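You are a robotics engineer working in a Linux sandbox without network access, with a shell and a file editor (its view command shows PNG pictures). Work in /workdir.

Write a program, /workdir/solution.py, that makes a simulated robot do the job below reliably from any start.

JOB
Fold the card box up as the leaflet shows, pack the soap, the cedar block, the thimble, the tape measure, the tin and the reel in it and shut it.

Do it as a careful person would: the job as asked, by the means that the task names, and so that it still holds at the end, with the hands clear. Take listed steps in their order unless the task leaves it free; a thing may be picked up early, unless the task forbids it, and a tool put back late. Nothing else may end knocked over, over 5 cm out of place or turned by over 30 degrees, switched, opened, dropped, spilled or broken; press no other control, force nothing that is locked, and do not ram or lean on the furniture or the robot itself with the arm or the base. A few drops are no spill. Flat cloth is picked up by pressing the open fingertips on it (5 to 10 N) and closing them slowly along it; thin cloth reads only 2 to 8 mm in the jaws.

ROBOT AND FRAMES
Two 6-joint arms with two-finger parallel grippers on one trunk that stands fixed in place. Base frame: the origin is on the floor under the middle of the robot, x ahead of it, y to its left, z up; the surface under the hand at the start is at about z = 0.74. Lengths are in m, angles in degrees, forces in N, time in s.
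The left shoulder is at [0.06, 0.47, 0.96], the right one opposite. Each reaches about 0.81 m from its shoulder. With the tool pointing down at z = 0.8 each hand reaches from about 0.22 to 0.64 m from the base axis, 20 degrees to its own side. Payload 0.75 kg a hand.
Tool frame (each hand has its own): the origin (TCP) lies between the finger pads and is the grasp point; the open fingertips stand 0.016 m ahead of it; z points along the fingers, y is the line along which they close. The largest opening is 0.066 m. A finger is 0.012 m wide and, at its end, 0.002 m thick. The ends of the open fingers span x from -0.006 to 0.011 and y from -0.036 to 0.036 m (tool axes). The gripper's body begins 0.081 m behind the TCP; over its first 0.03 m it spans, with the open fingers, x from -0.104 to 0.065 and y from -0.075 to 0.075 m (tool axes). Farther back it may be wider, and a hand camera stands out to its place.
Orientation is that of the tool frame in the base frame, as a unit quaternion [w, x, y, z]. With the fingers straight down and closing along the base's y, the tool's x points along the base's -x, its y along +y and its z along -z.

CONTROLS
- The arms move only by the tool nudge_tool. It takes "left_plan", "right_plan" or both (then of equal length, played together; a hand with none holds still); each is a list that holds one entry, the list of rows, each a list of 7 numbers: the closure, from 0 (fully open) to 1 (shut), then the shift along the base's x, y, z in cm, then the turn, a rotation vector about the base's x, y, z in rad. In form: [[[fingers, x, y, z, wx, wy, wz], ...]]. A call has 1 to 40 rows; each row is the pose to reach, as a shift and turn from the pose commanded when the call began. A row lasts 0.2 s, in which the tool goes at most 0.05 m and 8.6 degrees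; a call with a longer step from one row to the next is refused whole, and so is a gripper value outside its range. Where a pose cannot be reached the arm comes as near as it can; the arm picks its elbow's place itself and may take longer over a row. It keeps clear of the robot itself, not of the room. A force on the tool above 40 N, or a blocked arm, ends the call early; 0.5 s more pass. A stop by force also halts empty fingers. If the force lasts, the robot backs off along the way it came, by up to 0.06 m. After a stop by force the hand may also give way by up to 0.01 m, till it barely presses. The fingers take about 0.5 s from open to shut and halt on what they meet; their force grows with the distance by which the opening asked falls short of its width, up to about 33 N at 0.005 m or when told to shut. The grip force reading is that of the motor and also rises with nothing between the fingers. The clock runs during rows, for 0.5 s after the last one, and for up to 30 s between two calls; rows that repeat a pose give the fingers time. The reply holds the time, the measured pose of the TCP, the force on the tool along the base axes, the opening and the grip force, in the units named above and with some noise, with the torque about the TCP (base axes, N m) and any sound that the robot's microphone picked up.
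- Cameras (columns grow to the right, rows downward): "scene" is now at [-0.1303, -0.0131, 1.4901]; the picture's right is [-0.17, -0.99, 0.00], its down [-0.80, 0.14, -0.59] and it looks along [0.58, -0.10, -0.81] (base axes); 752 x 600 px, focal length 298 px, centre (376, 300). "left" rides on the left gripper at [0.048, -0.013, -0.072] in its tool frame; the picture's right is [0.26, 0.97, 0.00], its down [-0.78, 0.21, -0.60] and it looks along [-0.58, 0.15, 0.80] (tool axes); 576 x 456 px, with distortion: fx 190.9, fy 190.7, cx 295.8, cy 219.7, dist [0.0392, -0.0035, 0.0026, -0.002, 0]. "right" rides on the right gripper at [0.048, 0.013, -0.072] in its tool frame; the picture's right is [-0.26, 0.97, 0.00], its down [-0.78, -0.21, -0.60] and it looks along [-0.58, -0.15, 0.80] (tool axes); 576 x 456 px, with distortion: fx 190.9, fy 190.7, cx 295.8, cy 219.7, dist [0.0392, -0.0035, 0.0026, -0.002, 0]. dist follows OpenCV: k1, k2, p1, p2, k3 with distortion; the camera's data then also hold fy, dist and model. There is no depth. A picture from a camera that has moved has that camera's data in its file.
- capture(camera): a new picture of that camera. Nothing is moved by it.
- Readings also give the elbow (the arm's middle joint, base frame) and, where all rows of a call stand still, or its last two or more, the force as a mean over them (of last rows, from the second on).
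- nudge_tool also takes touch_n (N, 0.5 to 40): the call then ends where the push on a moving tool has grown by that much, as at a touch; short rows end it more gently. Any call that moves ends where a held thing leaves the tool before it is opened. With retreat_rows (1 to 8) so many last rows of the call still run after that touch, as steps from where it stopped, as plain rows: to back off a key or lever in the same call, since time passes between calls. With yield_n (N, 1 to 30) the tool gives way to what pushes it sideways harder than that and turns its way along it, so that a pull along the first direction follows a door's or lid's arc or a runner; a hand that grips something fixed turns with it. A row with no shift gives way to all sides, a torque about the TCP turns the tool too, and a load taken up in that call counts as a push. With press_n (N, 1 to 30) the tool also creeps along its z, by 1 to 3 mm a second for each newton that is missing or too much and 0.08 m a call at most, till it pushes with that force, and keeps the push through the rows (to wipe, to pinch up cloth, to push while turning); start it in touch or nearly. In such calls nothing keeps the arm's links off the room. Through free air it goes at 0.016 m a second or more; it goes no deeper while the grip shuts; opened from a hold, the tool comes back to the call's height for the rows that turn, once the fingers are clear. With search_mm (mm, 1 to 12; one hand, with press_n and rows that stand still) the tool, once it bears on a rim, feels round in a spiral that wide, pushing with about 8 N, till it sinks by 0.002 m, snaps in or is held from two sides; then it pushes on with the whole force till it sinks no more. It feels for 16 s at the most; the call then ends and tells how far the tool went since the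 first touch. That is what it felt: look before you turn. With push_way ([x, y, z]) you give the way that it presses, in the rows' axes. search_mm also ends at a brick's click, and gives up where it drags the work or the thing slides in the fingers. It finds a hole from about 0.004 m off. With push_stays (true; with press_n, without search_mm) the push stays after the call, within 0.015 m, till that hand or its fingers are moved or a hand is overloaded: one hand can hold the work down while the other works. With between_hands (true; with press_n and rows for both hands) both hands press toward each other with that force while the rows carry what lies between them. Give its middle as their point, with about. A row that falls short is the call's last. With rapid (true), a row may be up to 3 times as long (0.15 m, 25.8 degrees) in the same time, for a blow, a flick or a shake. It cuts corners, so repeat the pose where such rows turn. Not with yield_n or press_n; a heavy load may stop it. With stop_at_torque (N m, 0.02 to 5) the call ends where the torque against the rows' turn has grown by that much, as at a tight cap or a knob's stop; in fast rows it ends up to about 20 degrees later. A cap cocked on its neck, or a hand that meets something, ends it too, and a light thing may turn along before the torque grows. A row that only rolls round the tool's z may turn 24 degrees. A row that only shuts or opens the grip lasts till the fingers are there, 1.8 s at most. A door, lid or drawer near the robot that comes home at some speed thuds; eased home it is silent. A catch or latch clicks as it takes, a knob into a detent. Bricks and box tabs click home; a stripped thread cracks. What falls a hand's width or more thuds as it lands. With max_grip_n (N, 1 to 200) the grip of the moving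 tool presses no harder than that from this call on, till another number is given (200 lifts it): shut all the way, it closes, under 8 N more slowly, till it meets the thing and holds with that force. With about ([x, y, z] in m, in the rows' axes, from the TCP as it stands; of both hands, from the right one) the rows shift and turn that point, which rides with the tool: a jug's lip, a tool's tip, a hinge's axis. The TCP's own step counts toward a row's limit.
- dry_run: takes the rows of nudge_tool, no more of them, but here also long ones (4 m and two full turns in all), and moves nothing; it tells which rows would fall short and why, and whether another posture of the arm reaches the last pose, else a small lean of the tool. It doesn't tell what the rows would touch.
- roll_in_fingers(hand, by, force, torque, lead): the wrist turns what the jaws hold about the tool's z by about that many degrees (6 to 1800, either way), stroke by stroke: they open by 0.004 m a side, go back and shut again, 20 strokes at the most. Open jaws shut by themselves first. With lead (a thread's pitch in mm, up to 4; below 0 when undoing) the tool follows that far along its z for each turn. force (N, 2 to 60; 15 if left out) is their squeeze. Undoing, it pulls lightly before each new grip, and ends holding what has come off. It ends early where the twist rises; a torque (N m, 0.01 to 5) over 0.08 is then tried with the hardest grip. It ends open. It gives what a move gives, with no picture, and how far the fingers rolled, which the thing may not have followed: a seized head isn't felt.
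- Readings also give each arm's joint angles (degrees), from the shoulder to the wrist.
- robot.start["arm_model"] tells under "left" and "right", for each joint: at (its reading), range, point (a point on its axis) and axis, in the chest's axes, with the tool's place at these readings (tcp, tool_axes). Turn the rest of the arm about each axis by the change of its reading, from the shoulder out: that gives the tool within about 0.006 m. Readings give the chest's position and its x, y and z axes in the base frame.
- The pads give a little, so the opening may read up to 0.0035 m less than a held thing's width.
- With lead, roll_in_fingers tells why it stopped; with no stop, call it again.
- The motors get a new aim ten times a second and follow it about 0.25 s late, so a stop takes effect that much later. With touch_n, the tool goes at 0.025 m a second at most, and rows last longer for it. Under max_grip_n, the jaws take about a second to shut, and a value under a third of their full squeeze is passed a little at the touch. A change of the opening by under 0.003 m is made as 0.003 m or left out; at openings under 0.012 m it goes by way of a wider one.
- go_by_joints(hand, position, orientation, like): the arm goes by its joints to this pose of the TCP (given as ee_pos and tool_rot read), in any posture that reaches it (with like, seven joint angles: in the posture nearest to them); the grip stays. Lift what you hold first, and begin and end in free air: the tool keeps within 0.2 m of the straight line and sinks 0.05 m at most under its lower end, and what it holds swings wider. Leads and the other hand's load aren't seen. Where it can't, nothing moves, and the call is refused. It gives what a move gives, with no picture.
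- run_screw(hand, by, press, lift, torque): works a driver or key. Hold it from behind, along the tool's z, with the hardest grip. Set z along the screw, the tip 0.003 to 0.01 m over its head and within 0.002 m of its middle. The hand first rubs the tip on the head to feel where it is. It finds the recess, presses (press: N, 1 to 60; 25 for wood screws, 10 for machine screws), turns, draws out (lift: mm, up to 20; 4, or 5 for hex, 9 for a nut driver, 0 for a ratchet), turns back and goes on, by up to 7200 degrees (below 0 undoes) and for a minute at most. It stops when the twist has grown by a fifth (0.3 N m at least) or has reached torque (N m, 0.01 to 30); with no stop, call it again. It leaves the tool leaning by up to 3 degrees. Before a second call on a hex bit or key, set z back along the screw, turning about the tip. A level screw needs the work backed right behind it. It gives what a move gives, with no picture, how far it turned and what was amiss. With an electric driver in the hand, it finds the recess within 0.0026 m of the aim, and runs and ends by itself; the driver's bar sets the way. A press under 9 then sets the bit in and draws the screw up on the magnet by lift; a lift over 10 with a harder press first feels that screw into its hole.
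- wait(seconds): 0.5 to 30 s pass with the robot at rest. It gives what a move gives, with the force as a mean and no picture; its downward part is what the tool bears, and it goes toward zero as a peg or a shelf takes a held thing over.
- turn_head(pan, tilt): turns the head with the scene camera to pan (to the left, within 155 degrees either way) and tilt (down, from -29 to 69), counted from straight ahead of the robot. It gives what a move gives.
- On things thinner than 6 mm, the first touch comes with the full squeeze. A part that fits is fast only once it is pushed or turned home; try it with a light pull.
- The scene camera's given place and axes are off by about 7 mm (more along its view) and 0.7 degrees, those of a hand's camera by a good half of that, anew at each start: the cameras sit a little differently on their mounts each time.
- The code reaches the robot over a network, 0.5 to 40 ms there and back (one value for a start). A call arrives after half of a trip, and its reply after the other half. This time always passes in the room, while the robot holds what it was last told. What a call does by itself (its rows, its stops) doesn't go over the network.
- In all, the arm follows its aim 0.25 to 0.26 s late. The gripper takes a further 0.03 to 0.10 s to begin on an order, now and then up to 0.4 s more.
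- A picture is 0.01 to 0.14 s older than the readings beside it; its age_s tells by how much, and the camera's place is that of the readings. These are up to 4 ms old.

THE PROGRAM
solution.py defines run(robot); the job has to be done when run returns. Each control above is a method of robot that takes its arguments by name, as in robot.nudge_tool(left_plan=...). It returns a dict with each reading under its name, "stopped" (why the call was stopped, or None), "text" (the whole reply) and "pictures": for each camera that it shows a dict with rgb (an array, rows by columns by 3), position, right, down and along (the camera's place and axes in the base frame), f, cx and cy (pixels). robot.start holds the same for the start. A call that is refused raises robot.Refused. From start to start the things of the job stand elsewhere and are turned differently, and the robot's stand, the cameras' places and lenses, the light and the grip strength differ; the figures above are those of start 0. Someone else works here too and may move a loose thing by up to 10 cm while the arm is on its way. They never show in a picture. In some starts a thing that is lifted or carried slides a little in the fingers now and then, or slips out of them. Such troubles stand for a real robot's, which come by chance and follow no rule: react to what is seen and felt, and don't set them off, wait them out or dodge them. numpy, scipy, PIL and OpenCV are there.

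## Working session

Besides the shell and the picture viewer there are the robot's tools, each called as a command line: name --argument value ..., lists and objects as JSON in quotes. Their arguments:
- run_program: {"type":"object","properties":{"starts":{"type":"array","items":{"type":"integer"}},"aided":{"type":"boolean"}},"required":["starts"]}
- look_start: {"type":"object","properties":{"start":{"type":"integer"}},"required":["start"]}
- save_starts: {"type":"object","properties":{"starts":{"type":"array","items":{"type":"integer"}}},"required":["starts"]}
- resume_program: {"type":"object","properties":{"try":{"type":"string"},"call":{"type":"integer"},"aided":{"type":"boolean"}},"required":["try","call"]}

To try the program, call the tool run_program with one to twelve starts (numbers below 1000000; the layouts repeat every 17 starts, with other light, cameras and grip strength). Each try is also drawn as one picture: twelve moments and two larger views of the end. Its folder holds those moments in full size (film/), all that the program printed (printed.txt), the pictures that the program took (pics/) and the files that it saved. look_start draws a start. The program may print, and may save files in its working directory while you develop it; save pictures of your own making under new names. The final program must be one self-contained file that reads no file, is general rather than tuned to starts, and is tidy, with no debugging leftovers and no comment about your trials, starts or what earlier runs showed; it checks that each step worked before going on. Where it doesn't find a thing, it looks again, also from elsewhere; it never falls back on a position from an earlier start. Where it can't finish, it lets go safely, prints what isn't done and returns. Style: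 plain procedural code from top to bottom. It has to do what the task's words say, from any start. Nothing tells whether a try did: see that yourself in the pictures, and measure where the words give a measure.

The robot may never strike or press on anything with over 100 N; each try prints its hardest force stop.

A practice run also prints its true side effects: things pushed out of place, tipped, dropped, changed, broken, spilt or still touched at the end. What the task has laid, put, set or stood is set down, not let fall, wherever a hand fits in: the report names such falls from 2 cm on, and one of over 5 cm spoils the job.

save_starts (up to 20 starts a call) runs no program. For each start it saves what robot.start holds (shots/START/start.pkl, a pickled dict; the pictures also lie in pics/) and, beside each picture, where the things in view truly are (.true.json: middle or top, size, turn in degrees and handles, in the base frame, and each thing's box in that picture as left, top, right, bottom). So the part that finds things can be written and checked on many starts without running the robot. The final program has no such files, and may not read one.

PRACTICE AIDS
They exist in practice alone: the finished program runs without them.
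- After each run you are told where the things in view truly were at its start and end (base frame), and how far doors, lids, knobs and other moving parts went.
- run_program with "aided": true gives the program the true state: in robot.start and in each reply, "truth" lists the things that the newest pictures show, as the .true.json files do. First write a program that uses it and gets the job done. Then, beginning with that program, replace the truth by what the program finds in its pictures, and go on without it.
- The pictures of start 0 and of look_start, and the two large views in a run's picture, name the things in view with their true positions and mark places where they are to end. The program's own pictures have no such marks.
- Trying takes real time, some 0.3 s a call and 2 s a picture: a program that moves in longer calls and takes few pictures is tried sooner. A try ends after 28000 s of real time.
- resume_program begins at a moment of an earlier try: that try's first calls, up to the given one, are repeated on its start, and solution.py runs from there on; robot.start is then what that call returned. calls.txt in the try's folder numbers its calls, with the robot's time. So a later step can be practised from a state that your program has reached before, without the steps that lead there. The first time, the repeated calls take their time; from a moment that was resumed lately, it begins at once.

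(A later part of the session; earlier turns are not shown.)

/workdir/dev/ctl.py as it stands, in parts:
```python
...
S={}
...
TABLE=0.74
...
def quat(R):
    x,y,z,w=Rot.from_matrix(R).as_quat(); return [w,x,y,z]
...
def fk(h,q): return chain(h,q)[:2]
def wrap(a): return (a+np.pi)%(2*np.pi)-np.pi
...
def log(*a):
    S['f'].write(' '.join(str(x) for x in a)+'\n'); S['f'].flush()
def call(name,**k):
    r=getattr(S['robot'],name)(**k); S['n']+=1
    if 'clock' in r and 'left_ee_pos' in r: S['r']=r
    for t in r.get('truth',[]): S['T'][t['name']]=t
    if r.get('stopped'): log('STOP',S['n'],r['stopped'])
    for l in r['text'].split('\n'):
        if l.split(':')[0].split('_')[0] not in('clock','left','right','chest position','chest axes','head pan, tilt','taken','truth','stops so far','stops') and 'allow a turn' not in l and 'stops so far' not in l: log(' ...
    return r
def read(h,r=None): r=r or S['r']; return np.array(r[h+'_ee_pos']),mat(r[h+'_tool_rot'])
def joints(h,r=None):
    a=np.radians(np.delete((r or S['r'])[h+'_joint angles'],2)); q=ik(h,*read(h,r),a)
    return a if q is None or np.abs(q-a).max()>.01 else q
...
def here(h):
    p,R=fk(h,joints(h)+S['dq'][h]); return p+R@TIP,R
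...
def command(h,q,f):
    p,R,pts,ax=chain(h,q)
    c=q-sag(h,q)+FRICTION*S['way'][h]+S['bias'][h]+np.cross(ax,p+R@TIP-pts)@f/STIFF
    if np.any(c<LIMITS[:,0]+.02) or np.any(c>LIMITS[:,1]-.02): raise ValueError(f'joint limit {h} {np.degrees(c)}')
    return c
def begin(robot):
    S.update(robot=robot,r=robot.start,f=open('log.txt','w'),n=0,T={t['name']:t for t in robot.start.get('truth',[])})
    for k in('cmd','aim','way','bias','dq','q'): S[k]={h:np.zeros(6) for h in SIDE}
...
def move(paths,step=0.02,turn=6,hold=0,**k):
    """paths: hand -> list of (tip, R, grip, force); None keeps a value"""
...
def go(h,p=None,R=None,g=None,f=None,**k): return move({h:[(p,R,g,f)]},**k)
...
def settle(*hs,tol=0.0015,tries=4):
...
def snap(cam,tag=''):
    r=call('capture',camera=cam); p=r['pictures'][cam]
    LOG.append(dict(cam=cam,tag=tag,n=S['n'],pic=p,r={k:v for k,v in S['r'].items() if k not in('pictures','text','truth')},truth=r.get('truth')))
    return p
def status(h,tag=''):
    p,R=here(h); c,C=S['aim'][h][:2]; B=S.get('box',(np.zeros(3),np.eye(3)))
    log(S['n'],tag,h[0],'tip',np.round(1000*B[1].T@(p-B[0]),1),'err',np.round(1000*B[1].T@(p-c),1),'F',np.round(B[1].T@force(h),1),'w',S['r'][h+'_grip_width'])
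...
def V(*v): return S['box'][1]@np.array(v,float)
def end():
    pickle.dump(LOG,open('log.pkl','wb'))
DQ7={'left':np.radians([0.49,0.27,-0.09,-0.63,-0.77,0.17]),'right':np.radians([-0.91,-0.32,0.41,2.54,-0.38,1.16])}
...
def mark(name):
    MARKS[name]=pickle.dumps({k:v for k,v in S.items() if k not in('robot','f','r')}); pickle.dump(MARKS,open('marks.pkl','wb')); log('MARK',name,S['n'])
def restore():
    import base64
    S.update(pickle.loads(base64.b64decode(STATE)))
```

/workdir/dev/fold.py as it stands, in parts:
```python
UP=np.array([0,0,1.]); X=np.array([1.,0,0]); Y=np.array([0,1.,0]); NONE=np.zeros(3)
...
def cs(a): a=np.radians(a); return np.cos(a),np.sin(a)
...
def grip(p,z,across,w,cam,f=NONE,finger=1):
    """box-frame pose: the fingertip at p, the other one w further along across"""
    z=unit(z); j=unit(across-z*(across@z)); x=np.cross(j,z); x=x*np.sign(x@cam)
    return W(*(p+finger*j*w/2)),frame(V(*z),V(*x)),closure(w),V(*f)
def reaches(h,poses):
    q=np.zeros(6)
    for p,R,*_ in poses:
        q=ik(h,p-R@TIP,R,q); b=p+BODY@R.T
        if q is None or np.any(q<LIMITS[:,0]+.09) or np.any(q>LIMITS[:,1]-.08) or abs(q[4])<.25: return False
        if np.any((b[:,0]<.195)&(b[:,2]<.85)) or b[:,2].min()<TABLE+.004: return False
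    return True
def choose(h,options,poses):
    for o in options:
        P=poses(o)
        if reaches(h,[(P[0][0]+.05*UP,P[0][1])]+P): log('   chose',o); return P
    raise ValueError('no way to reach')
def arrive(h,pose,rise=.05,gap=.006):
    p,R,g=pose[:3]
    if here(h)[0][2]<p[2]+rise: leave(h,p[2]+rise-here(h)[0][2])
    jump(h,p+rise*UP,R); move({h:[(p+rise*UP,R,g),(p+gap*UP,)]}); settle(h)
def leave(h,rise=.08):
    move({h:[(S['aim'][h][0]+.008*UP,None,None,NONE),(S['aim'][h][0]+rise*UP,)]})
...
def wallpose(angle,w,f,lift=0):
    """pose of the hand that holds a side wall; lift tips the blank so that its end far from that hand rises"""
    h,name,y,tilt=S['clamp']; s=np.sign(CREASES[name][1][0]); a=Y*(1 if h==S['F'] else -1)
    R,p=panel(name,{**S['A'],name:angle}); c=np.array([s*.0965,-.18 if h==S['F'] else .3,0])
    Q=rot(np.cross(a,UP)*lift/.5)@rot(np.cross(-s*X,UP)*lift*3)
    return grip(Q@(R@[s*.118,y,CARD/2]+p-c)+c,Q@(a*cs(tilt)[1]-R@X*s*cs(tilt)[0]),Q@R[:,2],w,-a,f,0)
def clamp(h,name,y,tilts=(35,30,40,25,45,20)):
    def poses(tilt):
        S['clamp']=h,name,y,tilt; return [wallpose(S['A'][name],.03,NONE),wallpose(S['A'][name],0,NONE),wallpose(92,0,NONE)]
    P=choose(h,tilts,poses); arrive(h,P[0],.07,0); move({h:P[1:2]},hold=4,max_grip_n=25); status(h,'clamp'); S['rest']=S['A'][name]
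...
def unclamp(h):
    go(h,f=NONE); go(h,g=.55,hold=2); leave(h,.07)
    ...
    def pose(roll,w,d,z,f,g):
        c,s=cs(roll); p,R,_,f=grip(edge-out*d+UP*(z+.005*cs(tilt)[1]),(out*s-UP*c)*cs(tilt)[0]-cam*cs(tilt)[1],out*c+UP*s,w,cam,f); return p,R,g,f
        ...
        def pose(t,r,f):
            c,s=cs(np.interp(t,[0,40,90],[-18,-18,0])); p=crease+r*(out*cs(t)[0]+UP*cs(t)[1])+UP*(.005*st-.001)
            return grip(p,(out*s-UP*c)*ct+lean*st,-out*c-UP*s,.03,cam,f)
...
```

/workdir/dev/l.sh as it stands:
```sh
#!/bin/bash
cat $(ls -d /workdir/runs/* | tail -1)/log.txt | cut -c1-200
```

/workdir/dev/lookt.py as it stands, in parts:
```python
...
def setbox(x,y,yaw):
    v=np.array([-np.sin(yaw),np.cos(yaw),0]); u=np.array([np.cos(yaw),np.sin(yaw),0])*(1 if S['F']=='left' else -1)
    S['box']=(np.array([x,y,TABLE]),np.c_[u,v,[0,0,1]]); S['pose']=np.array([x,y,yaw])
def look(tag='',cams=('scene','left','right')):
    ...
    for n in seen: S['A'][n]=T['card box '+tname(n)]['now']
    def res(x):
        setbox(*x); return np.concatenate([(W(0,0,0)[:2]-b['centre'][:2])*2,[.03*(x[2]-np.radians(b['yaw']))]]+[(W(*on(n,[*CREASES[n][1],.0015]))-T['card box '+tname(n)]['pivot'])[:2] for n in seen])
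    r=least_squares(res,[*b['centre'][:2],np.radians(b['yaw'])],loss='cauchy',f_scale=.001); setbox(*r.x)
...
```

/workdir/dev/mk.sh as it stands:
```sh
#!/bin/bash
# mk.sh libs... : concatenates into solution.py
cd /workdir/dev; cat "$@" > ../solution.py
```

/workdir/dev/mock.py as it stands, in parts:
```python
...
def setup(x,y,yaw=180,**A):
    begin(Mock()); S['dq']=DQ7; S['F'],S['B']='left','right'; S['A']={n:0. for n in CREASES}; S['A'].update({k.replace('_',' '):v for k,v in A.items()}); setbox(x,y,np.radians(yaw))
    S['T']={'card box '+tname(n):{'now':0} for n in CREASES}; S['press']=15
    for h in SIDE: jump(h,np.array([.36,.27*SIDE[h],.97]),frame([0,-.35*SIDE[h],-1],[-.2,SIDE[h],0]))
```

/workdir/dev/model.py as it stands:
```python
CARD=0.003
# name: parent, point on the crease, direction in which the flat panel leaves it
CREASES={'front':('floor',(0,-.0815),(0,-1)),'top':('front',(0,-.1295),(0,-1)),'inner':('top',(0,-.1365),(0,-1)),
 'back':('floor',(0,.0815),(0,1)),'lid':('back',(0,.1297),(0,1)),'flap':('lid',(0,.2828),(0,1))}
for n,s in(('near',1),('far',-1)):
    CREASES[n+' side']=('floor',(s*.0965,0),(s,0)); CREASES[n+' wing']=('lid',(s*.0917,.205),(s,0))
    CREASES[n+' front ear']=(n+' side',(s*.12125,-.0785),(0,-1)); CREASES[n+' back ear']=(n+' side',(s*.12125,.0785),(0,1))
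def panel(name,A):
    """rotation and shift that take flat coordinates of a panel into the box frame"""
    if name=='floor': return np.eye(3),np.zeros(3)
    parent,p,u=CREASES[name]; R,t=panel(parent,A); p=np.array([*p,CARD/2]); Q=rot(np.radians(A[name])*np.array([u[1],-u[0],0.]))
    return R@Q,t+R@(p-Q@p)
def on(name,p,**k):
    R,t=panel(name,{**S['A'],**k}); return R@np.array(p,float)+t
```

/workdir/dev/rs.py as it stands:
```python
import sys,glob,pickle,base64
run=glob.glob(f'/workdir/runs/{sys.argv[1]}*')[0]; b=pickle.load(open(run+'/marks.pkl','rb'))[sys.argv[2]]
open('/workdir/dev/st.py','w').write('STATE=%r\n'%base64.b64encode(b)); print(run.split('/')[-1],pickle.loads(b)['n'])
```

```bash
cd /workdir/dev && cat >> ctl.py <<'E'
def sync(h,g,f=np.zeros(3)):
    p,R=here(h); q=joints(h); S['way'][h]=np.zeros(6); c=command(h,q,f); pc,Rc=fk(h,c)
    call('go_by_joints',hand=h,position=list(map(float,pc)),orientation=quat(Rc),like=list(map(float,np.degrees(np.insert(c,2,0)))))
    S['cmd'][h]=c; S['q'][h]=q; S['aim'][h]=(p,R,g,f)
E
cat > m1.py <<'E'
def ang(tag,h):
    snap(h,tag); T=S['T']; log('   ',tag,[T['card box '+n]['now'] for n in('front wall','wall top','inner wall')],T['card box']['centre'][2])
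def run(robot):
    begin(robot); S['dq']=DQ7; S['n']=276
    try:
        look('start'); F,B=S['F'],S['B']; sync(F,1,-5*UP); sync(B,1,-5*UP); status(F); status(B); S['press']=5; ang('',F)
        p=S['aim'][F][0].copy()
        for z in(.026,.02,.014):
            p[2]=TABLE+z; go(F,p,f=-18*UP,hold=3,max_grip_n=12); status(F); ang('down',F)
        go(F,f=-8*UP,hold=3,max_grip_n=200); status(F); ang('hard',F); mark('hard')
        go(F,f=-25*UP,hold=3,max_grip_n=12); status(F); ang('down',F)
        go(F,g=.8,f=NONE,hold=6); status(F); ang('open',F)
        go(F,g=0,hold=4); leave(F); look('done')
    except Exception as e:
        import traceback; log('ERR',traceback.format_exc()[-400:])
    end()
E
./mk.sh ctl.py model.py lookt.py fold.py m1.py
```

```text
(no output)
```

resume_program --try "043_start7" --call 276 --aided true

```text
start 7: the program ran to its end; ended at 399 s after 23 calls; force stops 0; side effects: care box right side is still touched; picture: runs/047_start7/film.png
truly, at the start (base frame, m): card box middle [0.451, 0.01, 0.741], turned -174.0 degrees; soap middle [0.57, 0.316, 0.75], turned -145.0 degrees; card box inside top [0.451, 0.009, 0.743], turned -174.0 degrees; cedar block middle [0.404, -0.362, 0.749], turned -159.0 degrees; thimble middle [0.612, -0.432, 0.751], turned -69.0 degrees; tape measure middle [0.283, -0.286, 0.748], turned -47.0 degrees; tin middle [0.456, 0.268, 0.749], turned 136.0 degrees; reel middle [0.378, 0.354, 0.752], turned -112.0 degrees; card box inner wall middle [0.434, 0.17, 0.741], turned to 0.0 degrees (shut 90.0, open 0.0); card box wall top middle [0.437, 0.143, 0.741], turned to -0.0 degrees (shut 90.0, open 0.0); card box front wall middle [0.44, 0.116, 0.741], turned to -0.0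 degrees (shut 90.0, open 0.0); card box right front ear middle [0.32, 0.104, 0.741], turned to -0.0 degrees (shut 90.0, open 0.0); card box right side middle [0.331, -0.003, 0.741], turned to 0.0 degrees (shut 90.0, open 0.0); card box left front ear middle [0.559, 0.13, 0.741], turned to -0.0 degrees (shut 90.0, open 0.0); card box right back ear middle [0.343, -0.107, 0.741], turned to 0.0 degrees (shut 90.0, open 0.0); card box left side middle [0.571, 0.024, 0.741], turned to 0.0 degrees (shut 90.0, open 0.0)
truly, at the end (base frame, m): card box middle [0.42, 0.032, 0.741], turned -180.0 degrees; soap middle [0.57, 0.316, 0.75], turned -145.0 degrees; card box inside top [0.42, 0.031, 0.743], turned -180.0 degrees; cedar block middle [0.404, -0.362, 0.749], turned -159.0 degrees; thimble middle [0.612, -0.432, 0.751], turned -69.0 degrees; tape measure middle [0.283, -0.286, 0.748], turned -47.0 degrees; tin middle [0.514, 0.256, 0.749], turned 136.0 degrees; reel middle [0.378, 0.354, 0.752], turned -112.0 degrees; card box right side middle [0.325, 0.032, 0.766], turned to 91.6 degrees (shut 90.0, open 0.0); card box wall top middle [0.42, 0.111, 0.79], turned to 80.1 degrees (shut 90.0, open 0.0); card box right back ear middle [0.352, -0.047, 0.765], turned to 86.6 degrees (shut 90.0, open 0.0); card box inner wall middle [0.42, 0.107, 0.767], turned to 99.0 degrees (shut 90.0, open 0.0); card box front wall middle [0.42, 0.114, 0.766], turned to 89.5 degrees (shut 90.0, open 0.0); card box back wall middle [0.421, -0.073, 0.741], turned to 0.0 degrees (shut 90.0, open 0.0); card box left side middle [0.517, 0.033, 0.766], turned to 88.7 degrees (shut 90.0, open 0.0); card box left back ear middle [0.491, -0.048, 0.766], turned to 84.9 degrees (shut 90.0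, open 0.0)
truly, parts that move: card box inner wall turns from 90 (shut) to 0 (open) degrees: 0 at the start, 0 to 109.1 on the way, 99 at the end; card box wall top turns from 90 (shut) to 0 (open) degrees: -0 at the start, -0 to 93.4 on the way, 80.1 at the end; card box front wall turns from 90 (shut) to 0 (open) degrees: -0 at the start, -0 to 91.2 on the way, 89.5 at the end; card box right front ear turns from 90 (shut) to 0 (open) degrees: -0 at the start, -0 to 105 on the way, 89.6 at the end; card box right side turns from 90 (shut) to 0 (open) degrees: 0 at the start, 0 to 91.6 on the way, 91.6 at the end; card box left front ear turns from 90 (shut) to 0 (open) degrees: -0 at the start, -0 to 106 on the way, 90.2 at the end; card box right back ear turns from 90 (shut) to 0 (open) degrees: 0 at the start, 0 to 86.6 on the way, 86.6 at the end; card box left side turns from 90 (shut) to 0 (open) degrees: 0 at the start, 0 to 92 on the way, 88.7 at the end
```

```bash
cd /workdir && dev/l.sh | sed 's/; [nf][FB]E [0-9?]*//g'
```

```text
279 start | front 90; top 72; inner 100; nS 92; fS 88 | 0.4203 0.0300 178.2 0.741 0
281  l tip [  6.9 -76.   32. ] err [ 0.1 -0.  -0. ] F [ 1.5 -0.9  8.4] w 0.0111
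281  r tip [94.9 13.7 22. ] err [ 0.1 -0.   0. ] F [ 0.9 -0.2  3.4] w 0.0022
     [89.7, 71.9, 100.0] 0.741
283  l tip [  6.7 -75.8  28.4] err [-0.2  0.1  2.4] F [-0.1 -0.1 19. ] w 0.0118
    down [89.1, 72.9, 99.1] 0.741
285  l tip [  6.5 -75.5  23.2] err [-0.3  0.4  3.2] F [ 0.3  0.4 19.5] w 0.0126
    down [89.1, 72.9, 99.1] 0.741
287  l tip [  6.5 -74.9  16.6] err [-0.3  1.   2.6] F [ 0.1  0.6 19.4] w 0.0133
    down [89.1, 72.8, 99.4] 0.741
289  l tip [  6.6 -76.7  16. ] err [-0.3 -0.8  2. ] F [ 0.5 -0.4 13.7] w 0.0085
    hard [89.9, 71.0, 109.1] 0.741
MARK hard 290
   ! 291 heard: click, click
291  l tip [  8.  -77.2   7.3] err [ 1.2 -1.3 -6.7] F [-4.5  5.4 15.1] w 0.0092
    down [89.6, 80.4, 100.0] 0.741
293  l tip [ 14.4 -79.6   3.2] err [  7.5  -3.7 -10.8] F [ 1.3 -0.1 -1.1] w 0.0126
    open [89.5, 80.1, 99.0] 0.741
299 done | front 90; top 80; inner 99; nS 92; fS 89 | 0.4202 0.0324 -179.8 0.741 0
```

```bash
cd /workdir/dev
cat > lid.py <<'E'
def carry(x,y,yaw):
    h=S['clamp'][0]; a=S['A'][S['clamp'][1]]; p0=S['pose'].copy(); d=np.array([x,y,yaw])-p0; d[2]=wrap(d[2]); P=[]
    for t in np.linspace(0,1,8):
        setbox(*(p0+t*d)); P.append(wallpose(a,0,.5*UP))
    move({h:P},step=.012); settle(h)
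def lidpose(back,lid,r,e,w,f=NONE,finger=1):
    R,p=panel('lid',{'back':back,'lid':lid}); c,s=cs(e)
    return grip(R@[0,r,0]+p+.002*UP,-Y*c-UP*s,UP*c-Y*s,w,X,f,finger)
def lid_up():
    F,B=S['F'],S['B']; clamp(F,'near side',-.03); carry(.41,.085,np.pi); look('carried')
    arrive(B,lidpose(0,0,.36,45,.06),gap=.002)
    move({F:[wallpose(S['rest'],0,UP,.04)]},step=.004); look('tipped',('scene',B)); log(S['T']['card box lid flap']['handles'])
    move({B:[lidpose(0,0,.303,45,.06)]},step=.008); move({F:[wallpose(S['rest'],0,-12*UP)]},step=.004); S['press']=12
    move({B:[lidpose(t,0,np.interp(t,[0,30],[.303,.28]),max(45,t),np.interp(t,[0,45],[.06,.012])) for t in np.linspace(3,48,16)]}); status(B); look('half',(B,))
    move({B:[lidpose(t,0,.28,t,.012) for t in np.linspace(51,90,14)]+[lidpose(90,12,.28,95,.012)]}); status(B); look('upright',(B,F)); call('wait',seconds=10)
    move({B:[lidpose(t,5,.28,t+5,.03) for t in np.linspace(85,52,8)]+[lidpose(52,5,.35,57,.04)]}); look('lid up')
def wingpose(name,t,lean,r,y,w,cam,off=0):
    s=np.sign(CREASES[name][1][0]); R,p=panel(name,{**S['A'],name:t}); z=-R[:,1]*cs(lean)[0]-s*R[:,0]*cs(lean)[1]
    return grip(R@[s*(.0917+r),y,CARD/2]+p-off*z,z,R[:,2],w,cam*s*R[:,0],NONE,0)
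def wing(name,peak=150):
    B=S['B']
    def poses(o):
        cam,lean=o; lam=lambda t:np.interp(t,[0,110],[lean,32]); t0=S['A'][name]
        return [wingpose(name,t0,lean,.029,.248,.04,cam,.05),wingpose(name,t0,lean,.029,.248,.04,cam),wingpose(name,t0,lean,.029,.248,0,cam)]+[wingpose(name,t,lam(t),.029,.248,0,cam) for t in np.linspace(t0,peak,21)]+[wingpose(name,t,lam(t),.029,.248,0,cam) for t in np.linspace(peak,.62*peak,6)]+[wingpose(name,.62*peak,30,.029,.248,.025,cam,d) for d in(0,.06)]
    P=choose(B,[(c,l) for l in(20,10,0) for c in(-1,1)],poses); arrive(B,P[0],.03,0); move({B:P[1:2]}); settle(B); move({B:P[2:3]},hold=3,max_grip_n=200); status(B); look('gripped',(B,))
    for a in(3,10,17):
        move({B:P[a:a+7]}); status(B); look('wing',(B,'scene'))
    call('wait',seconds=12); move({B:P[24:30]}); move({B:P[30:31]},hold=2); move({B:P[31:]}); leave(B,.04); look(name)
E
cat > /tmp/t.py <<'E'
for f in('ctl','model','lookt','fold','lid','mock'): exec(open(f'/workdir/dev/{f}.py').read())
setup(.42,.035,-179,near_side=89,far_side=89)
S['T']={k:dict(v,handles=0) for k,v in S['T'].items()}; S['T']['card box']={'tilt':0}
lid_up(); S["A"].update(back=52,lid=8); wing('near wing'); wing('far wing')
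E
cd /tmp && python3 t.py
```

```text
   chose 35Traceback (most recent call last):
  File "/tmp/t.py", line 4, in <module>
    lid_up(); S["A"].update(back=52,lid=8); wing('near wing'); wing('far wing')
    ~~~~~~^^
  File "<string>", line 15, in lid_up
  File "<string>", line 104, in move
  File "<string>", line 61, in wanted
ValueError: out of reach right [ 0.41   -0.0024  0.942 ] [-0.      0.0523 -0.9986]
```

```bash
cd /workdir/dev && python3 - <<'E'
s=open('lid.py').read()
s=s.replace("max(45,t),np.interp(t,[0,45],[.06,.012]))","45,.06)").replace("lidpose(t,0,.28,t,.012) for t in np.linspace(51,90,14)]+[lidpose(90,12,.28,95,.012)]","lidpose(t,0,.28,45,.06) for t in np.linspace(51,90,14)]+[lidpose(90,12,.28,45,.06)]").replace("lidpose(t,5,.28,t+5,.03) for t in np.linspace(85,52,8)]+[lidpose(52,5,.35,57,.04)]","lidpose(t,5,.28,45,.06) for t in np.linspace(85,45,8)]+[lidpose(42,5,.36,45,.06)]")
open('lid.py','w').write(s)
E
cd /tmp && python3 t.py
```

```text
   chose 35
   chose (-1, 20)
(-1, 20) far
(1, 20) far
(-1, 10) far
(1, 10) far
(-1, 0) far
(1, 0) farTraceback (most recent call last):
  File "/tmp/t.py", line 4, in <module>
    lid_up(); S["A"].update(back=52,lid=8); wing('near wing'); wing('far wing')
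                                                               ~~~~^^^^^^^^^^^^
  File "<string>", line 25, in wing
  File "<string>", line 38, in choose
ValueError: no way to reach
```

```bash
cd /workdir/dev && cat > /tmp/t2.py <<'E'
for f in('ctl','model','lookt','fold','lid','mock'): exec(open(f'/workdir/dev/{f}.py').read())
class Done(Exception): pass
def choose(h,options,poses):
    for o in options:
        if reaches(h,poses(o)): raise Done(o)
    raise Done(None)
def test(fn,*a):
    try: fn(*a)
    except Done as d: return str(d.args[0]).replace(' ','')
setup(.42,.035,-179,near_side=89,far_side=89,back=52,lid=8)
for yaw in(180,165,150):
  for x in(.38,.41,.44):
    row=[]
    for y in(.08,.04,0,-.04,-.08):
        setbox(x,y,np.radians(yaw)); row.append('%4s %7s %7s'%(test(clamp,'left','near side',-.03),test(wing,'near wing'),test(wing,'far wing')))
    print(yaw,x,' | '.join(row))
E
python3 /tmp/t2.py
```

```text
180 0.38   35 (-1,20)    None |   35 (-1,10) (-1,10) |   35 (-1,10) (-1,20) |   35 (-1,10) (-1,20) |   35  (1,10) (-1,20)
180 0.41   35 (-1,20)    None |   35 (-1,10)    None |   35 (-1,10) (-1,10) |   35  (1,10) (-1,20) |   35  (1,20) (-1,20)
180 0.44   35 (-1,20)    None |   35 (-1,10)    None |   35 (-1,10)  (-1,0) |   35  (1,20) (-1,10) |   35  (1,20) (-1,10)
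165 0.38   35 (-1,20) (-1,20) |   35 (-1,20) (-1,20) |   35 (-1,20) (-1,20) |   35 (-1,20) (-1,20) |   35 (-1,20) (-1,20)
165 0.41   35 (-1,20) (-1,20) |   35 (-1,20) (-1,20) |   35 (-1,20) (-1,20) |   35 (-1,20) (-1,20) |   35 (-1,20) (-1,20)
165 0.44   35 (-1,20)    None |   35 (-1,20) (-1,20) |   35 (-1,20) (-1,20) |   35 (-1,20) (-1,20) |   35 (-1,20) (-1,20)
150 0.38   35 (-1,20) (-1,20) |   35 (-1,20) (-1,20) |   35 (-1,20) (-1,20) |   35 (-1,20) (-1,20) |   35 (-1,20) (-1,20)
150 0.41   35 (-1,20) (-1,20) |   35 (-1,20) (-1,20) |   35 (-1,20) (-1,20) |   35 (-1,20) (-1,20) |   35 (-1,20) (-1,20)
150 0.44   35 (-1,20) (-1,20) |   35 (-1,20) (-1,20) |   35 (-1,20) (-1,20) |   35 (-1,20) (-1,20) |   35 (-1,20) (-1,20)
```

```bash
cd /workdir/dev && cat > m1.py <<'E'
def run(robot):
    begin(robot); S['dq']=DQ7; S['n']=299
    try:
        look('start'); F,B=S['F'],S['B']; sync(F,0); sync(B,1); unclamp(B); look(); mark('latched')
        lid_up(); carry(.41,.05,np.radians(165)); move({F:[wallpose(S['rest'],0,-12*UP)]}); look(); mark('lidup')
        wing('near wing'); wing('far wing'); mark('wings')
    except Exception as e:
        import traceback; log('ERR',traceback.format_exc()[-400:])
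    end()
E
sed -i "s/lid_up(); S\[\"A\"\].update(back=52,lid=8);/lid_up(); S['A'].update(back=52,lid=8); carry(.41,.05,np.radians(165));/" /tmp/t.py; python3 /tmp/t.py; ./mk.sh ctl.py model.py lookt.py fold.py lid.py m1.py
```

```text
   chose 35
   chose (-1, 20)
   chose (-1, 20)
```

resume_program --try "047_start7" --call 299 --aided true

```text
start 7: the program ran to its end; ended at 405 s after 13 calls; force stops 0; side effects: none; picture: runs/048_start7/film.png
truly, at the start (base frame, m): card box middle [0.451, 0.01, 0.741], turned -174.0 degrees; soap middle [0.57, 0.316, 0.75], turned -145.0 degrees; card box inside top [0.451, 0.009, 0.743], turned -174.0 degrees; cedar block middle [0.404, -0.362, 0.749], turned -159.0 degrees; thimble middle [0.612, -0.432, 0.751], turned -69.0 degrees; tape measure middle [0.283, -0.286, 0.748], turned -47.0 degrees; tin middle [0.456, 0.268, 0.749], turned 136.0 degrees; reel middle [0.378, 0.354, 0.752], turned -112.0 degrees; card box inner wall middle [0.434, 0.17, 0.741], turned to 0.0 degrees (shut 90.0, open 0.0); card box wall top middle [0.437, 0.143, 0.741], turned to -0.0 degrees (shut 90.0, open 0.0); card box front wall middle [0.44, 0.116, 0.741], turned to -0.0 degrees (shut 90.0, open 0.0); card box right front ear middle [0.32, 0.104, 0.741], turned to -0.0 degrees (shut 90.0, open 0.0); card box right side middle [0.331, -0.003, 0.741], turned to 0.0 degrees (shut 90.0, open 0.0); card box left front ear middle [0.559, 0.13, 0.741], turned to -0.0 degrees (shut 90.0, open 0.0); card box right back ear middle [0.343, -0.107, 0.741], turned to 0.0 degrees (shut 90.0, open 0.0); card box left side middle [0.571, 0.024, 0.741], turned to 0.0 degrees (shut 90.0, open 0.0)
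truly, at the end (base frame, m): card box middle [0.421, 0.033, 0.742], turned -180.0 degrees; soap middle [0.57, 0.316, 0.75], turned -145.0 degrees; card box inside top [0.421, 0.031, 0.743], turned -180.0 degrees; cedar block middle [0.404, -0.362, 0.749], turned -159.0 degrees; tape measure middle [0.283, -0.286, 0.748], turned -47.0 degrees; tin middle [0.514, 0.256, 0.749], turned 136.0 degrees; reel middle [0.378, 0.354, 0.752], turned -112.0 degrees; card box wall top middle [0.42, 0.111, 0.79], turned to 80.1 degrees (shut 90.0, open 0.0); card box right side middle [0.325, 0.032, 0.766], turned to 91.6 degrees (shut 90.0, open 0.0); card box inner wall middle [0.42, 0.107, 0.767], turned to 99.0 degrees (shut 90.0, open 0.0); card box front wall middle [0.42, 0.115, 0.766], turned to 89.5 degrees (shut 90.0, open 0.0); card box right back ear middle [0.352, -0.048, 0.765], turned to 86.6 degrees (shut 90.0, open 0.0); card box left side middle [0.518, 0.033, 0.766], turned to 88.7 degrees (shut 90.0, open 0.0); card box back wall middle [0.421, -0.073, 0.742], turned to -0.0 degrees (shut 90.0, open 0.0); card box left back ear middle [0.491, -0.047, 0.766], turned to 84.9 degrees (shut 90.0, open 0.0); card box right lid wing middle [0.312, -0.177, 0.742], turned to 0.8 degrees (shut 90.0, open 0.0)
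truly, parts that move: card box inner wall turns from 90 (shut) to 0 (open) degrees: 0 at the start, 0 to 109.1 on the way, 99 at the end; card box wall top turns from 90 (shut) to 0 (open) degrees: -0 at the start, -0 to 80.4 on the way, 80.1 at the end; card box front wall turns from 90 (shut) to 0 (open) degrees: -0 at the start, -0 to 89.9 on the way, 89.5 at the end; card box right front ear turns from 90 (shut) to 0 (open) degrees: -0 at the start, -0 to -0 on the way, -0 at the end; card box right side turns from 90 (shut) to 0 (open) degrees: 0 at the start, 0 to 91.6 on the way, 91.6 at the end; card box left front ear turns from 90 (shut) to 0 (open) degrees: -0 at the start, -0 to -0 on the way, -0 at the end; card box right back ear turns from 90 (shut) to 0 (open) degrees: 0 at the start, 0 to 86.6 on the way, 86.6 at the end; card box left side turns from 90 (shut) to 0 (open) degrees: 0 at the start, 0 to 88.7 on the way, 88.7 at the end
```

```bash
cd /workdir && dev/l.sh | sed 's/; [nf]FE [0-9?]*//g; s/front [0-9?]*; top [0-9?]*; inner [0-9?]*; //'
```

```text
302 start | nS 92; nBE 87; fS 89; fBE 85 | 0.4202 0.0325 -179.8 0.741 0
310  | nS 92; nBE 87; fS 89; fBE 85 | 0.4206 0.0328 -179.7 0.742 0
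MARK latched 310
   chose 35
ERR ^^^^^^^^^^^^^^^^^^^^^^^^^^^^^^^^^^^^^^^^^^^^^^^^^^^^^^^^^^^^^^^^^^^^^^^^^^
  File "solution.py", line 45, in call
    r=getattr(S['robot'],name)(**k); S['n']+=1
           ~~~~~~~~~~~~^^
Refused: it found no way there; nothing moved
```

```bash
cd /workdir/dev && sed -i "s/unclamp(B); look(); mark('latched')/unclamp(B); park(B); look(); mark('latched')/" m1.py && ./mk.sh ctl.py model.py lookt.py fold.py lid.py m1.py
```

```text
(no output)
```

resume_program --try "047_start7" --call 299 --aided true

```text
start 7: the program ran to its end; ended at 451 s after 45 calls; force stops 0; side effects: care box right side is still touched; picture: runs/049_start7/film.png
truly, at the start (base frame, m): card box middle [0.451, 0.01, 0.741], turned -174.0 degrees; soap middle [0.57, 0.316, 0.75], turned -145.0 degrees; card box inside top [0.451, 0.009, 0.743], turned -174.0 degrees; cedar block middle [0.404, -0.362, 0.749], turned -159.0 degrees; thimble middle [0.612, -0.432, 0.751], turned -69.0 degrees; tape measure middle [0.283, -0.286, 0.748], turned -47.0 degrees; tin middle [0.456, 0.268, 0.749], turned 136.0 degrees; reel middle [0.378, 0.354, 0.752], turned -112.0 degrees; card box inner wall middle [0.434, 0.17, 0.741], turned to 0.0 degrees (shut 90.0, open 0.0); card box wall top middle [0.437, 0.143, 0.741], turned to -0.0 degrees (shut 90.0, open 0.0); card box front wall middle [0.44, 0.116, 0.741], turned to -0.0 degrees (shut 90.0, open 0.0); card box right front ear middle [0.32, 0.104, 0.741], turned to -0.0 degrees (shut 90.0, open 0.0); card box right side middle [0.331, -0.003, 0.741], turned to 0.0 degrees (shut 90.0, open 0.0); card box left front ear middle [0.559, 0.13, 0.741], turned to -0.0 degrees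 (shut 90.0, open 0.0); card box right back ear middle [0.343, -0.107, 0.741], turned to 0.0 degrees (shut 90.0, open 0.0); card box left side middle [0.571, 0.024, 0.741], turned to 0.0 degrees (shut 90.0, open 0.0)
truly, at the end (base frame, m): card box middle [0.41, 0.053, 0.741], turned 165.0 degrees; soap middle [0.57, 0.316, 0.75], turned -145.0 degrees; card box inside top [0.409, 0.051, 0.743], turned 165.0 degrees; cedar block middle [0.404, -0.362, 0.749], turned -159.0 degrees; thimble middle [0.612, -0.432, 0.751], turned -69.0 degrees; tape measure middle [0.283, -0.286, 0.748], turned -47.0 degrees; tin middle [0.514, 0.256, 0.749], turned 136.0 degrees; reel middle [0.378, 0.354, 0.752], turned -112.0 degrees; card box right side middle [0.317, 0.077, 0.766], turned to 91.0 degrees (shut 90.0, open 0.0); card box inner wall middle [0.428, 0.125, 0.767], turned to 99.0 degrees (shut 90.0, open 0.0); card box wall top middle [0.429, 0.129, 0.79], turned to 80.1 degrees (shut 90.0, open 0.0); card box front wall middle [0.43, 0.132, 0.766], turned to 89.5 degrees (shut 90.0, open 0.0); card box lid flap middle [0.348, -0.185, 0.889], turned to 1.5 degrees (shut 90.0, open 0.0); card box right back ear middle [0.323, -0.007, 0.765], turned to 87.4 degrees (shut 90.0, open 0.0); card box left lid wing middle [0.472, -0.146, 0.827], turned to 0.0 degrees (shut 90.0, open 0.0); card box lid middle [0.366, -0.116, 0.825], turned to 0.1 degrees (shut 90.0, open 0.0)
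truly, parts that move: card box inner wall turns from 90 (shut) to 0 (open) degrees: 0 at the start, 0 to 99 on the way, 99 at the end; card box wall top turns from 90 (shut) to 0 (open) degrees: -0 at the start, -0 to 80.1 on the way, 80.1 at the end; card box front wall turns from 90 (shut) to 0 (open) degrees: -0 at the start, -0 to 89.5 on the way, 89.5 at the end; card box right front ear turns from 90 (shut) to 0 (open) degrees: -0 at the start, -0 to -0 on the way, -0 at the end; card box right side turns from 90 (shut) to 0 (open) degrees: 0 at the start, 0 to 91.6 on the way, 91 at the end; card box left front ear turns from 90 (shut) to 0 (open) degrees: -0 at the start, -0 to -0 on the way, -0 at the end; card box right back ear turns from 90 (shut) to 0 (open) degrees: 0 at the start, 0 to 90 on the way, 87.4 at the end; card box left side turns from 90 (shut) to 0 (open) degrees: 0 at the start, 0 to 88.7 on the way, 88.7 at the end
```

```bash
cd /workdir && dev/l.sh | sed 's/; [nf]FE [0-9?]*//g; s/front [0-9?]*; top [0-9?]*; inner [0-9?]*; //'
```

```text
302 start | nS 92; nBE 87; fS 89; fBE 85 | 0.4202 0.0325 -179.8 0.741 0
312  | nS 92; nBE 87; fS 89; fBE 85 | 0.4206 0.0328 -179.7 0.742 0
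MARK latched 312
   chose 35
317 clamp l tip [ 95.5 -28.8  21.5] err [-0.4  1.2 -1.5] F [ 0.9 -1.4  0.9] w 0.0019
322 carried | nS 92; nBE 87; fS 89; fBE 85 | 0.4092 0.0869 -179.8 0.742 0
327 tipped | nS 89; nBE 87; fS 89?; fBE 85? | 0.4077 0.0910 -179.4 0.762 4
[[0.411, -0.224, 0.767]]
330  r tip [ -0.6 198.1 170.9] err [-0.6  3.9 -0.3] F [ 0.3  0.7 -3.3] w 0.0599
331 half | lid 14; flap 2; nS 91; nBE 87; fS 89?; fBE 85? | 0.4060 0.0969 -178.8 0.742 0
332  r tip [ -0.6  33.3 221.4] err [-0.6  2.8  1.1] F [ 2.6  3.3 -0.7] w 0.0599
334 upright | lid 11; nS 91; nBE 90; fS 89?; fBE 85? | 0.4059 0.0968 -179.1 0.741 0
339 lid up | back 42; nS 91; nBE 88; fS 89?; fBE 85? | 0.4069 0.0962 -178.7 0.741 0
344  | back 42?; nS 91; nBE 87; fS 89?; fBE 85? | 0.4097 0.0527 165.4 0.741 0
MARK lidup 344
ERR  wing'); wing('far wing'); mark('wings')
    ~~~~^^^^^^^^^^^^^
  File "solution.py", line 364, in wing
    P=choose(B,[(c,l) for l in(20,10,0) for c in(-1,1)],poses); arrive(B,P[0],.03,0); move({B:P[1:2]}); settle(B); move({B:P[2:3]},hold=3,max_grip_n=200); status(B); look('gripped',(B,))
  File "solution.py", line 211, in choose
    raise ValueError('no way to reach')
ValueError: no way to reach
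```

```bash
cd /workdir/dev && cat >> /tmp/t2.py <<'E'
print()
S['A'].update(back=42,lid=0)
for yaw in(180,172,165):
  for x in(.38,.41,.44):
    row=[]
    for y in(.12,.08,.04,0,-.04):
        setbox(x,y,np.radians(yaw)); row.append('%4s %7s %7s'%(test(clamp,'left','near side',-.03),test(wing,'near wing'),test(wing,'far wing')))
    print(yaw,x,' | '.join(row))
E
python3 /tmp/t2.py | tail -9; cat > /tmp/t.py <<'E'
for f in('ctl','model','lookt','fold','lid','mock'): exec(open(f'/workdir/dev/{f}.py').read())
setup(.41,.0527,165.4,near_side=89,far_side=89,back=42)
wing('near wing')
E
python3 /tmp/t.py 2>&1 | head -8
```

```text
180 0.38   35    None    None |   35   (1,0)    None |   35   (1,0)    None |   35  (1,10)    None |   35  (1,10)    None
180 0.41   35   (1,0) (-1,10) |   35   (1,0)    None |   35   (1,0)    None |   35  (1,10)    None |   35  (1,10) (-1,20)
180 0.44   35   (1,0)  (-1,0) |   35 (-1,10) (-1,10) |   35  (1,10) (-1,10) |   35  (1,10) (-1,10) |   35  (1,20) (-1,20)
172 0.38   35    None (-1,20) |   35    None    None |   35    None    None |   35    None    None |   35    None    None
172 0.41   35    None (-1,20) |   35    None    None |   35    None    None |   35    None    None |   35   (1,0)    None
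172 0.44   35    None (-1,20) |   35    None    None |   35    None    None |   35   (1,0)    None |   35   (1,0)    None
165 0.38   35    None (-1,20) |   35    None (-1,20) |   35    None    None |   35    None    None |   35    None    None
165 0.41   35    None (-1,20) |   35    None (-1,20) |   35    None    None |   35    None    None |   35    None    None
165 0.44   35    None (-1,20) |   35    None (-1,20) |   35    None    None |   35    None    None |   35    None    None
(-1, 20) (array([  37.,   -5.,  108., -177.,  -57., -175.,   94., -108.]), array([ 78.,  20., 150., 176., -19., 175., 261., 999.]))
(1, 20) (array([  37.,   -6.,  110., -177.,  -57.,  -25.,  103.,  -70.]), array([ 76.,  19., 150., 176., -18.,  48., 249., 999.]))
(-1, 10) (array([  37.,   -8.,  108., -175.,  -57., -171.,  109.,  -96.]), array([ 68.,  20., 151., 179.,  -9., 172., 261., 999.]))
(1, 10) (array([  37.,   -8.,  110., -174.,  -57.,  -27.,  114.,  999.]), array([ 67.,  19., 151., 180.,  -8.,  80., 249., 999.]))
(-1, 0) (array([ 37.,  -7., 108., -69., -21., -72., 121., 999.]), array([ 63.,  20., 149.,  50.,  57., -21., 261., 999.]))
(1, 0) (array([ 37.,  -7., 110., -71., -21., 122., 116., 999.]), array([ 62.,  19., 148.,  50.,  57., 158., 249., 999.]))
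Traceback (most recent call last):
  File "/tmp/t.py", line 3, in <module>
```

```bash
cd /workdir/dev && python3 - <<'E'
s=open('lid.py').read()
a=s.index('def wingpose(')
s=s[:a]+'''def wingpose(name,t,lean,r,y,w,cam,off=0,more=0):
    s=np.sign(CREASES[name][1][0]); R,p=panel(name,{**S['A'],name:t,'back':S['A']['back']+more}); z=-R[:,1]*cs(lean)[0]-s*R[:,0]*cs(lean)[1]
    return grip(R@[s*(.0917+r),y,CARD/2]+p-off*z,z,R[:,2],w,cam*s*R[:,0],NONE,0)
def wing(name,peak=150):
    B=S['B']
    def poses(o):
        cam,lean,more=o; t0=S['A'][name]; pose=lambda t,w=0,off=0,more=more:wingpose(name,t,np.interp(t,[0,110],[lean,32]),.029,.248,w,cam,off,more*min(1,(t-t0)/40))
        return [pose(t0,.04,.05),pose(t0,.04),pose(t0)]+[pose(t) for t in np.linspace(t0,peak,21)]+[pose(t) for t in np.linspace(peak,.62*peak,6)]+[pose(.62*peak,.04,d,0) for d in(0,.06)]
    P=choose(B,[(c,l,m) for m in(15,25,0) for l in(10,20,0) for c in(-1,1)],poses); arrive(B,P[0],.03,0); move({B:P[1:2]}); settle(B); move({B:P[2:3]},hold=3,max_grip_n=200); status(B); look('gripped',(B,))
    for a in(3,10,17):
        move({B:P[a:a+7]}); status(B); look('wing',(B,'scene'))
    call('wait',seconds=12); move({B:P[24:30]}); move({B:P[30:31]},hold=2); move({B:P[31:]}); leave(B,.04); look(name)
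'''
s=s.replace("[lidpose(90,12,.28,45,.06)]","[lidpose(90,t,.28,45,.06) for t in(8,16,24,32)]").replace("[lidpose(t,5,.28,45,.06) for t in np.linspace(85,45,8)]+[lidpose(42,5,.36,45,.06)]","[lidpose(90,14,.28,45,.06)]+[lidpose(t,12,.28,45,.06) for t in np.linspace(85,40,8)]+[lidpose(38,10,.36,45,.06)]")
open('lid.py','w').write(s)
s=open('/tmp/t2.py').read()
s=s[:s.index('for yaw')]+'''S['A'].update(back=44,lid=11)
for yaw in(190,180,172,165):
  for x in(.38,.41,.44):
    row=[]
    for y in(.12,.08,.04,0,-.04):
        setbox(x,y,np.radians(yaw)); row.append('%10s %10s'%(test(wing,'near wing'),test(wing,'far wing')))
    print(yaw,x,' | '.join(row))
'''
open('/tmp/t2.py','w').write(s)
E
python3 /tmp/t2.py
```

```text
190 0.38       None       None |   (1,10,0)       None |   (1,10,0)   (-1,0,0) | (-1,10,25)  (-1,10,0) |   (1,10,0)  (-1,0,15)
190 0.41       None       None |   (1,10,0)       None | (-1,20,15)       None | (-1,20,25)   (-1,0,0) |  (1,10,15)   (-1,0,0)
190 0.44       None       None |   (1,10,0)       None | (-1,20,15)       None |   (1,10,0)       None |  (1,10,15)       None
180 0.38  (-1,0,15)   (-1,0,0) |       None  (-1,10,0) |   (1,10,0)  (-1,10,0) |   (1,10,0) (-1,10,15) |   (1,10,0) (-1,10,15)
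180 0.41  (-1,10,0)       None | (-1,10,15)   (-1,0,0) |   (1,10,0)  (-1,10,0) |   (1,10,0)  (-1,10,0) |   (1,10,0) (-1,10,15)
180 0.44  (-1,10,0)       None | (-1,10,15)       None |   (1,10,0)   (-1,0,0) |   (1,10,0)  (-1,10,0) |   (1,10,0)  (-1,10,0)
172 0.38 (-1,20,15)  (-1,10,0) | (-1,20,15)  (-1,10,0) |  (-1,0,15) (-1,10,15) |  (-1,0,15) (-1,10,15) |    (1,0,0) (-1,10,15)
172 0.41  (-1,20,0)  (-1,10,0) |  (-1,0,15)  (-1,10,0) |  (-1,0,15)  (-1,10,0) |    (1,0,0) (-1,10,15) |    (1,0,0) (-1,10,15)
172 0.44   (-1,0,0)       None |  (-1,0,15)  (-1,10,0) |  (-1,0,15)  (-1,10,0) |    (1,0,0)  (-1,10,0) |   (1,10,0) (-1,10,15)
165 0.38 (-1,10,15)  (-1,10,0) | (-1,10,15)  (-1,0,15) | (-1,20,15) (-1,10,15) | (-1,20,15) (-1,10,15) | (-1,20,15) (-1,10,15)
165 0.41  (-1,10,0)  (-1,10,0) | (-1,20,15)  (-1,10,0) | (-1,20,15) (-1,10,15) | (-1,20,15) (-1,10,15) | (-1,20,15) (-1,10,15)
165 0.44  (-1,10,0)  (-1,10,0) | (-1,20,15)  (-1,10,0) | (-1,20,15)  (-1,10,0) |  (-1,0,15) (-1,10,15) |  (-1,0,15) (-1,10,15)
```

```bash
cd /workdir/dev && cat > m1.py <<'E'
def run(robot):
    begin(robot); restore()
    try:
        F,B=S['F'],S['B']
        lid_up(); carry(.40,.03,np.radians(165)); move({F:[wallpose(S['rest'],0,-12*UP)]}); look(); mark('lidup')
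        wing('near wing'); wing('far wing'); mark('wings')
    except Exception as e:
        import traceback; log('ERR',traceback.format_exc()[-400:])
    end()
E
python3 - <<'E'
s=open('lookt.py').read()
s=s.replace("    def res(x):","""    if 'back' not in seen and 'lid' in seen:
        z=T['card box lid']['pivot'][2]-b['centre'][2]
        if z>.01 and abs(b['tilt'])<1:
            c=np.array(T['card box lid']['centre'])-T['card box lid']['pivot']; S['A']['back']=np.degrees(np.arctan2(c[2],c@V(0,1,0)))-S['A']['lid']; seen.append('back')
    def res(x):""").replace("for n in seen])","for n in seen if n!='back'])")
open('lookt.py','w').write(s)
E
python3 rs.py 049 latched; ./mk.sh st.py ctl.py model.py lookt.py fold.py lid.py m1.py
```

```text
049_start7 312
```

resume_program --try "049_start7" --call 312 --aided true

```text
start 7: the program ran to its end; ended at 532 s after 88 calls; force stops 0; side effects: care box right side is still touched; picture: runs/050_start7/film.png
truly, at the start (base frame, m): card box middle [0.451, 0.01, 0.741], turned -174.0 degrees; soap middle [0.57, 0.316, 0.75], turned -145.0 degrees; card box inside top [0.451, 0.009, 0.743], turned -174.0 degrees; cedar block middle [0.404, -0.362, 0.749], turned -159.0 degrees; thimble middle [0.612, -0.432, 0.751], turned -69.0 degrees; tape measure middle [0.283, -0.286, 0.748], turned -47.0 degrees; tin middle [0.456, 0.268, 0.749], turned 136.0 degrees; reel middle [0.378, 0.354, 0.752], turned -112.0 degrees; card box inner wall middle [0.434, 0.17, 0.741], turned to 0.0 degrees (shut 90.0, open 0.0); card box wall top middle [0.437, 0.143, 0.741], turned to -0.0 degrees (shut 90.0, open 0.0); card box front wall middle [0.44, 0.116, 0.741], turned to -0.0 degrees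 (shut 90.0, open 0.0); card box right front ear middle [0.32, 0.104, 0.741], turned to -0.0 degrees (shut 90.0, open 0.0); card box right side middle [0.331, -0.003, 0.741], turned to 0.0 degrees (shut 90.0, open 0.0); card box left front ear middle [0.559, 0.13, 0.741], turned to -0.0 degrees (shut 90.0, open 0.0); card box right back ear middle [0.343, -0.107, 0.741], turned to 0.0 degrees (shut 90.0, open 0.0); card box left side middle [0.571, 0.024, 0.741], turned to 0.0 degrees (shut 90.0, open 0.0)
truly, at the end (base frame, m): card box middle [0.399, 0.032, 0.742], turned 166.0 degrees; soap middle [0.57, 0.316, 0.75], turned -145.0 degrees; card box inside top [0.398, 0.03, 0.743], turned 166.0 degrees; cedar block middle [0.404, -0.362, 0.749], turned -159.0 degrees; thimble middle [0.612, -0.432, 0.751], turned -69.0 degrees; tape measure middle [0.283, -0.286, 0.748], turned -47.0 degrees; tin middle [0.514, 0.256, 0.749], turned 136.0 degrees; reel middle [0.378, 0.354, 0.752], turned -112.0 degrees; card box right side middle [0.306, 0.055, 0.766], turned to 91.4 degrees (shut 90.0, open 0.0); card box inner wall middle [0.417, 0.104, 0.767], turned to 98.9 degrees (shut 90.0, open 0.0); card box wall top middle [0.418, 0.108, 0.79], turned to 80.1 degrees (shut 90.0, open 0.0); card box front wall middle [0.419, 0.111, 0.766], turned to 89.5 degrees (shut 90.0, open 0.0); card box right back ear middle [0.312, -0.028, 0.765], turned to 87.9 degrees (shut 90.0, open 0.0); card box lid flap middle [0.344, -0.183, 0.911], turned to -12.7 degrees (shut 90.0, open 0.0); card box left lid wing middle [0.452, -0.135, 0.85], turned to 87.3 degrees (shut 90.0, open 0.0); card box left front ear middle [0.483, 0.091, 0.766], turned to 89.6 degrees (shut 90.0,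 open 0.0)
truly, parts that move: card box inner wall turns from 90 (shut) to 0 (open) degrees: 0 at the start, 0 to 99 on the way, 98.9 at the end; card box wall top turns from 90 (shut) to 0 (open) degrees: -0 at the start, -0 to 80.1 on the way, 80.1 at the end; card box front wall turns from 90 (shut) to 0 (open) degrees: -0 at the start, -0 to 89.5 on the way, 89.5 at the end; card box right front ear turns from 90 (shut) to 0 (open) degrees: -0 at the start, -0 to -0 on the way, -0 at the end; card box right side turns from 90 (shut) to 0 (open) degrees: 0 at the start, 0 to 91.6 on the way, 91.4 at the end; card box left front ear turns from 90 (shut) to 0 (open) degrees: -0 at the start, -0 to 89.6 on the way, 89.6 at the end; card box right back ear turns from 90 (shut) to 0 (open) degrees: 0 at the start, 0 to 90 on the way, 87.9 at the end; card box left side turns from 90 (shut) to 0 (open) degrees: 0 at the start, 0 to 88.7 on the way, 88.7 at the end
```

```bash
cd /workdir && cat > dev/l2.sh <<'E'
#!/bin/bash
/workdir/dev/l.sh | sed 's/; [nf][FB]E [0-9?]*//g; s/front [0-9?]*; top [0-9?]*; inner [0-9?]*; //; s/; [nf]S [0-9?]*//g'
E
chmod +x dev/l2.sh; dev/l2.sh
```

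```text
   chose 35
319 clamp l tip [ 95.2 -31.5  21.8] err [-0.7 -1.5 -1.2] F [-1.8  0.9  0.2] w 0.0019
323 carried | nS 92 | 0.4103 0.0844 -179.8 0.742 0
329 tipped | back -2 | 0.4071 0.0850 -179.5 0.768 8
[[0.411, -0.229, 0.783]]
332  r tip [ -1.6 196.5 167.3] err [-1.6  2.3 -3.9] F [-0.3  1.2 -2.9] w 0.0599
333 half | back 36; lid 14 | 0.4058 0.0866 -178.9 0.742 0
334  r tip [ -1.7 -15.7 204.3] err [-1.7  2.4  3.1] F [ 2.8  4.6 -0.1] w 0.0599
336 upright | back 91; lid 29 | 0.4059 0.0867 -178.6 0.741 0
341 lid up | back 44; lid 14 | 0.4061 0.0861 -178.7 0.742 0
349  | back 44; lid 14 | 0.3991 0.0333 166.5 0.742 0
MARK lidup 349
   chose (-1, 20, 15)
356  r tip [119.1 176.7 136.5] err [-1.6 -2.5  1.4] F [-0.5  4.9  3.6] w 0.0019
357 gripped | back 46; lid 13 | 0.3988 0.0329 166.2 0.742 0
358  r tip [116.7 120.3 161.4] err [ 5.4 -1.7 -0.5] F [ 1.3  3.  -1.8] w 0.0022
360 wing | back 59; lid 16; nW 41 | 0.3968 0.0299 164.3 0.742 0
361  r tip [ 89.1 110.2 163.6] err [ 7.  -3.3 -0.7] F [ 1.5  3.  -1.5] w 0.0019
363 wing | back 58; lid 18; nW 94 | 0.3969 0.0298 164.4 0.742 0
364  r tip [ 69.7 125.3 160.4] err [ 9.  -0.9  0.4] F [-0.6 -2.2  2.6] w 0.0022
366 wing | back 57; lid 17; flap -26; nW 144 | 0.3970 0.0297 164.5 0.741 0
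374 near wing | back 43; lid 12; flap -13; nW 86 | 0.3988 0.0309 165.2 0.742 0
   chose (-1, 10, 15)
382  r tip [-120.2  184.7  130.1] err [ 0.5 -0.1 -1. ] F [1.5 2.4 1.8] w 0.0019
383 gripped | back 43; lid 12; flap -13; nW 86? | 0.3988 0.0304 165.1 0.741 0
384  r tip [-113.2  128.2  160.7] err [-0.9  0.3  0.3] F [ 3.7  4.1 -2.1] w 0.0022
386 wing | back 43?; lid 15; flap -13; nW 86?; fW 42 | 0.3994 0.0313 166.1 0.743 1
387  r tip [-83.4 120.  162.9] err [ 2.  -2.7 -0.3] F [-2.7 -7.3 -0.4] w 0.0019
389 wing | back 55; lid 19; flap -12; nW 86?; fW 97 | 0.3970 0.0293 164.4 0.742 0
390  r tip [-72.3 134.1 158.8] err [-2.7  2.8  0.4] F [-1.8 -2.7  1.8] w 0.0022
392 wing | back 52; lid 17; flap -26; nW 86; fW 146 | 0.3988 0.0321 166.0 0.744 1
400 far wing | back 43; lid 11; flap -13; nW 86?; fW 87 | 0.3987 0.0318 165.8 0.742 0
MARK wings 400
```

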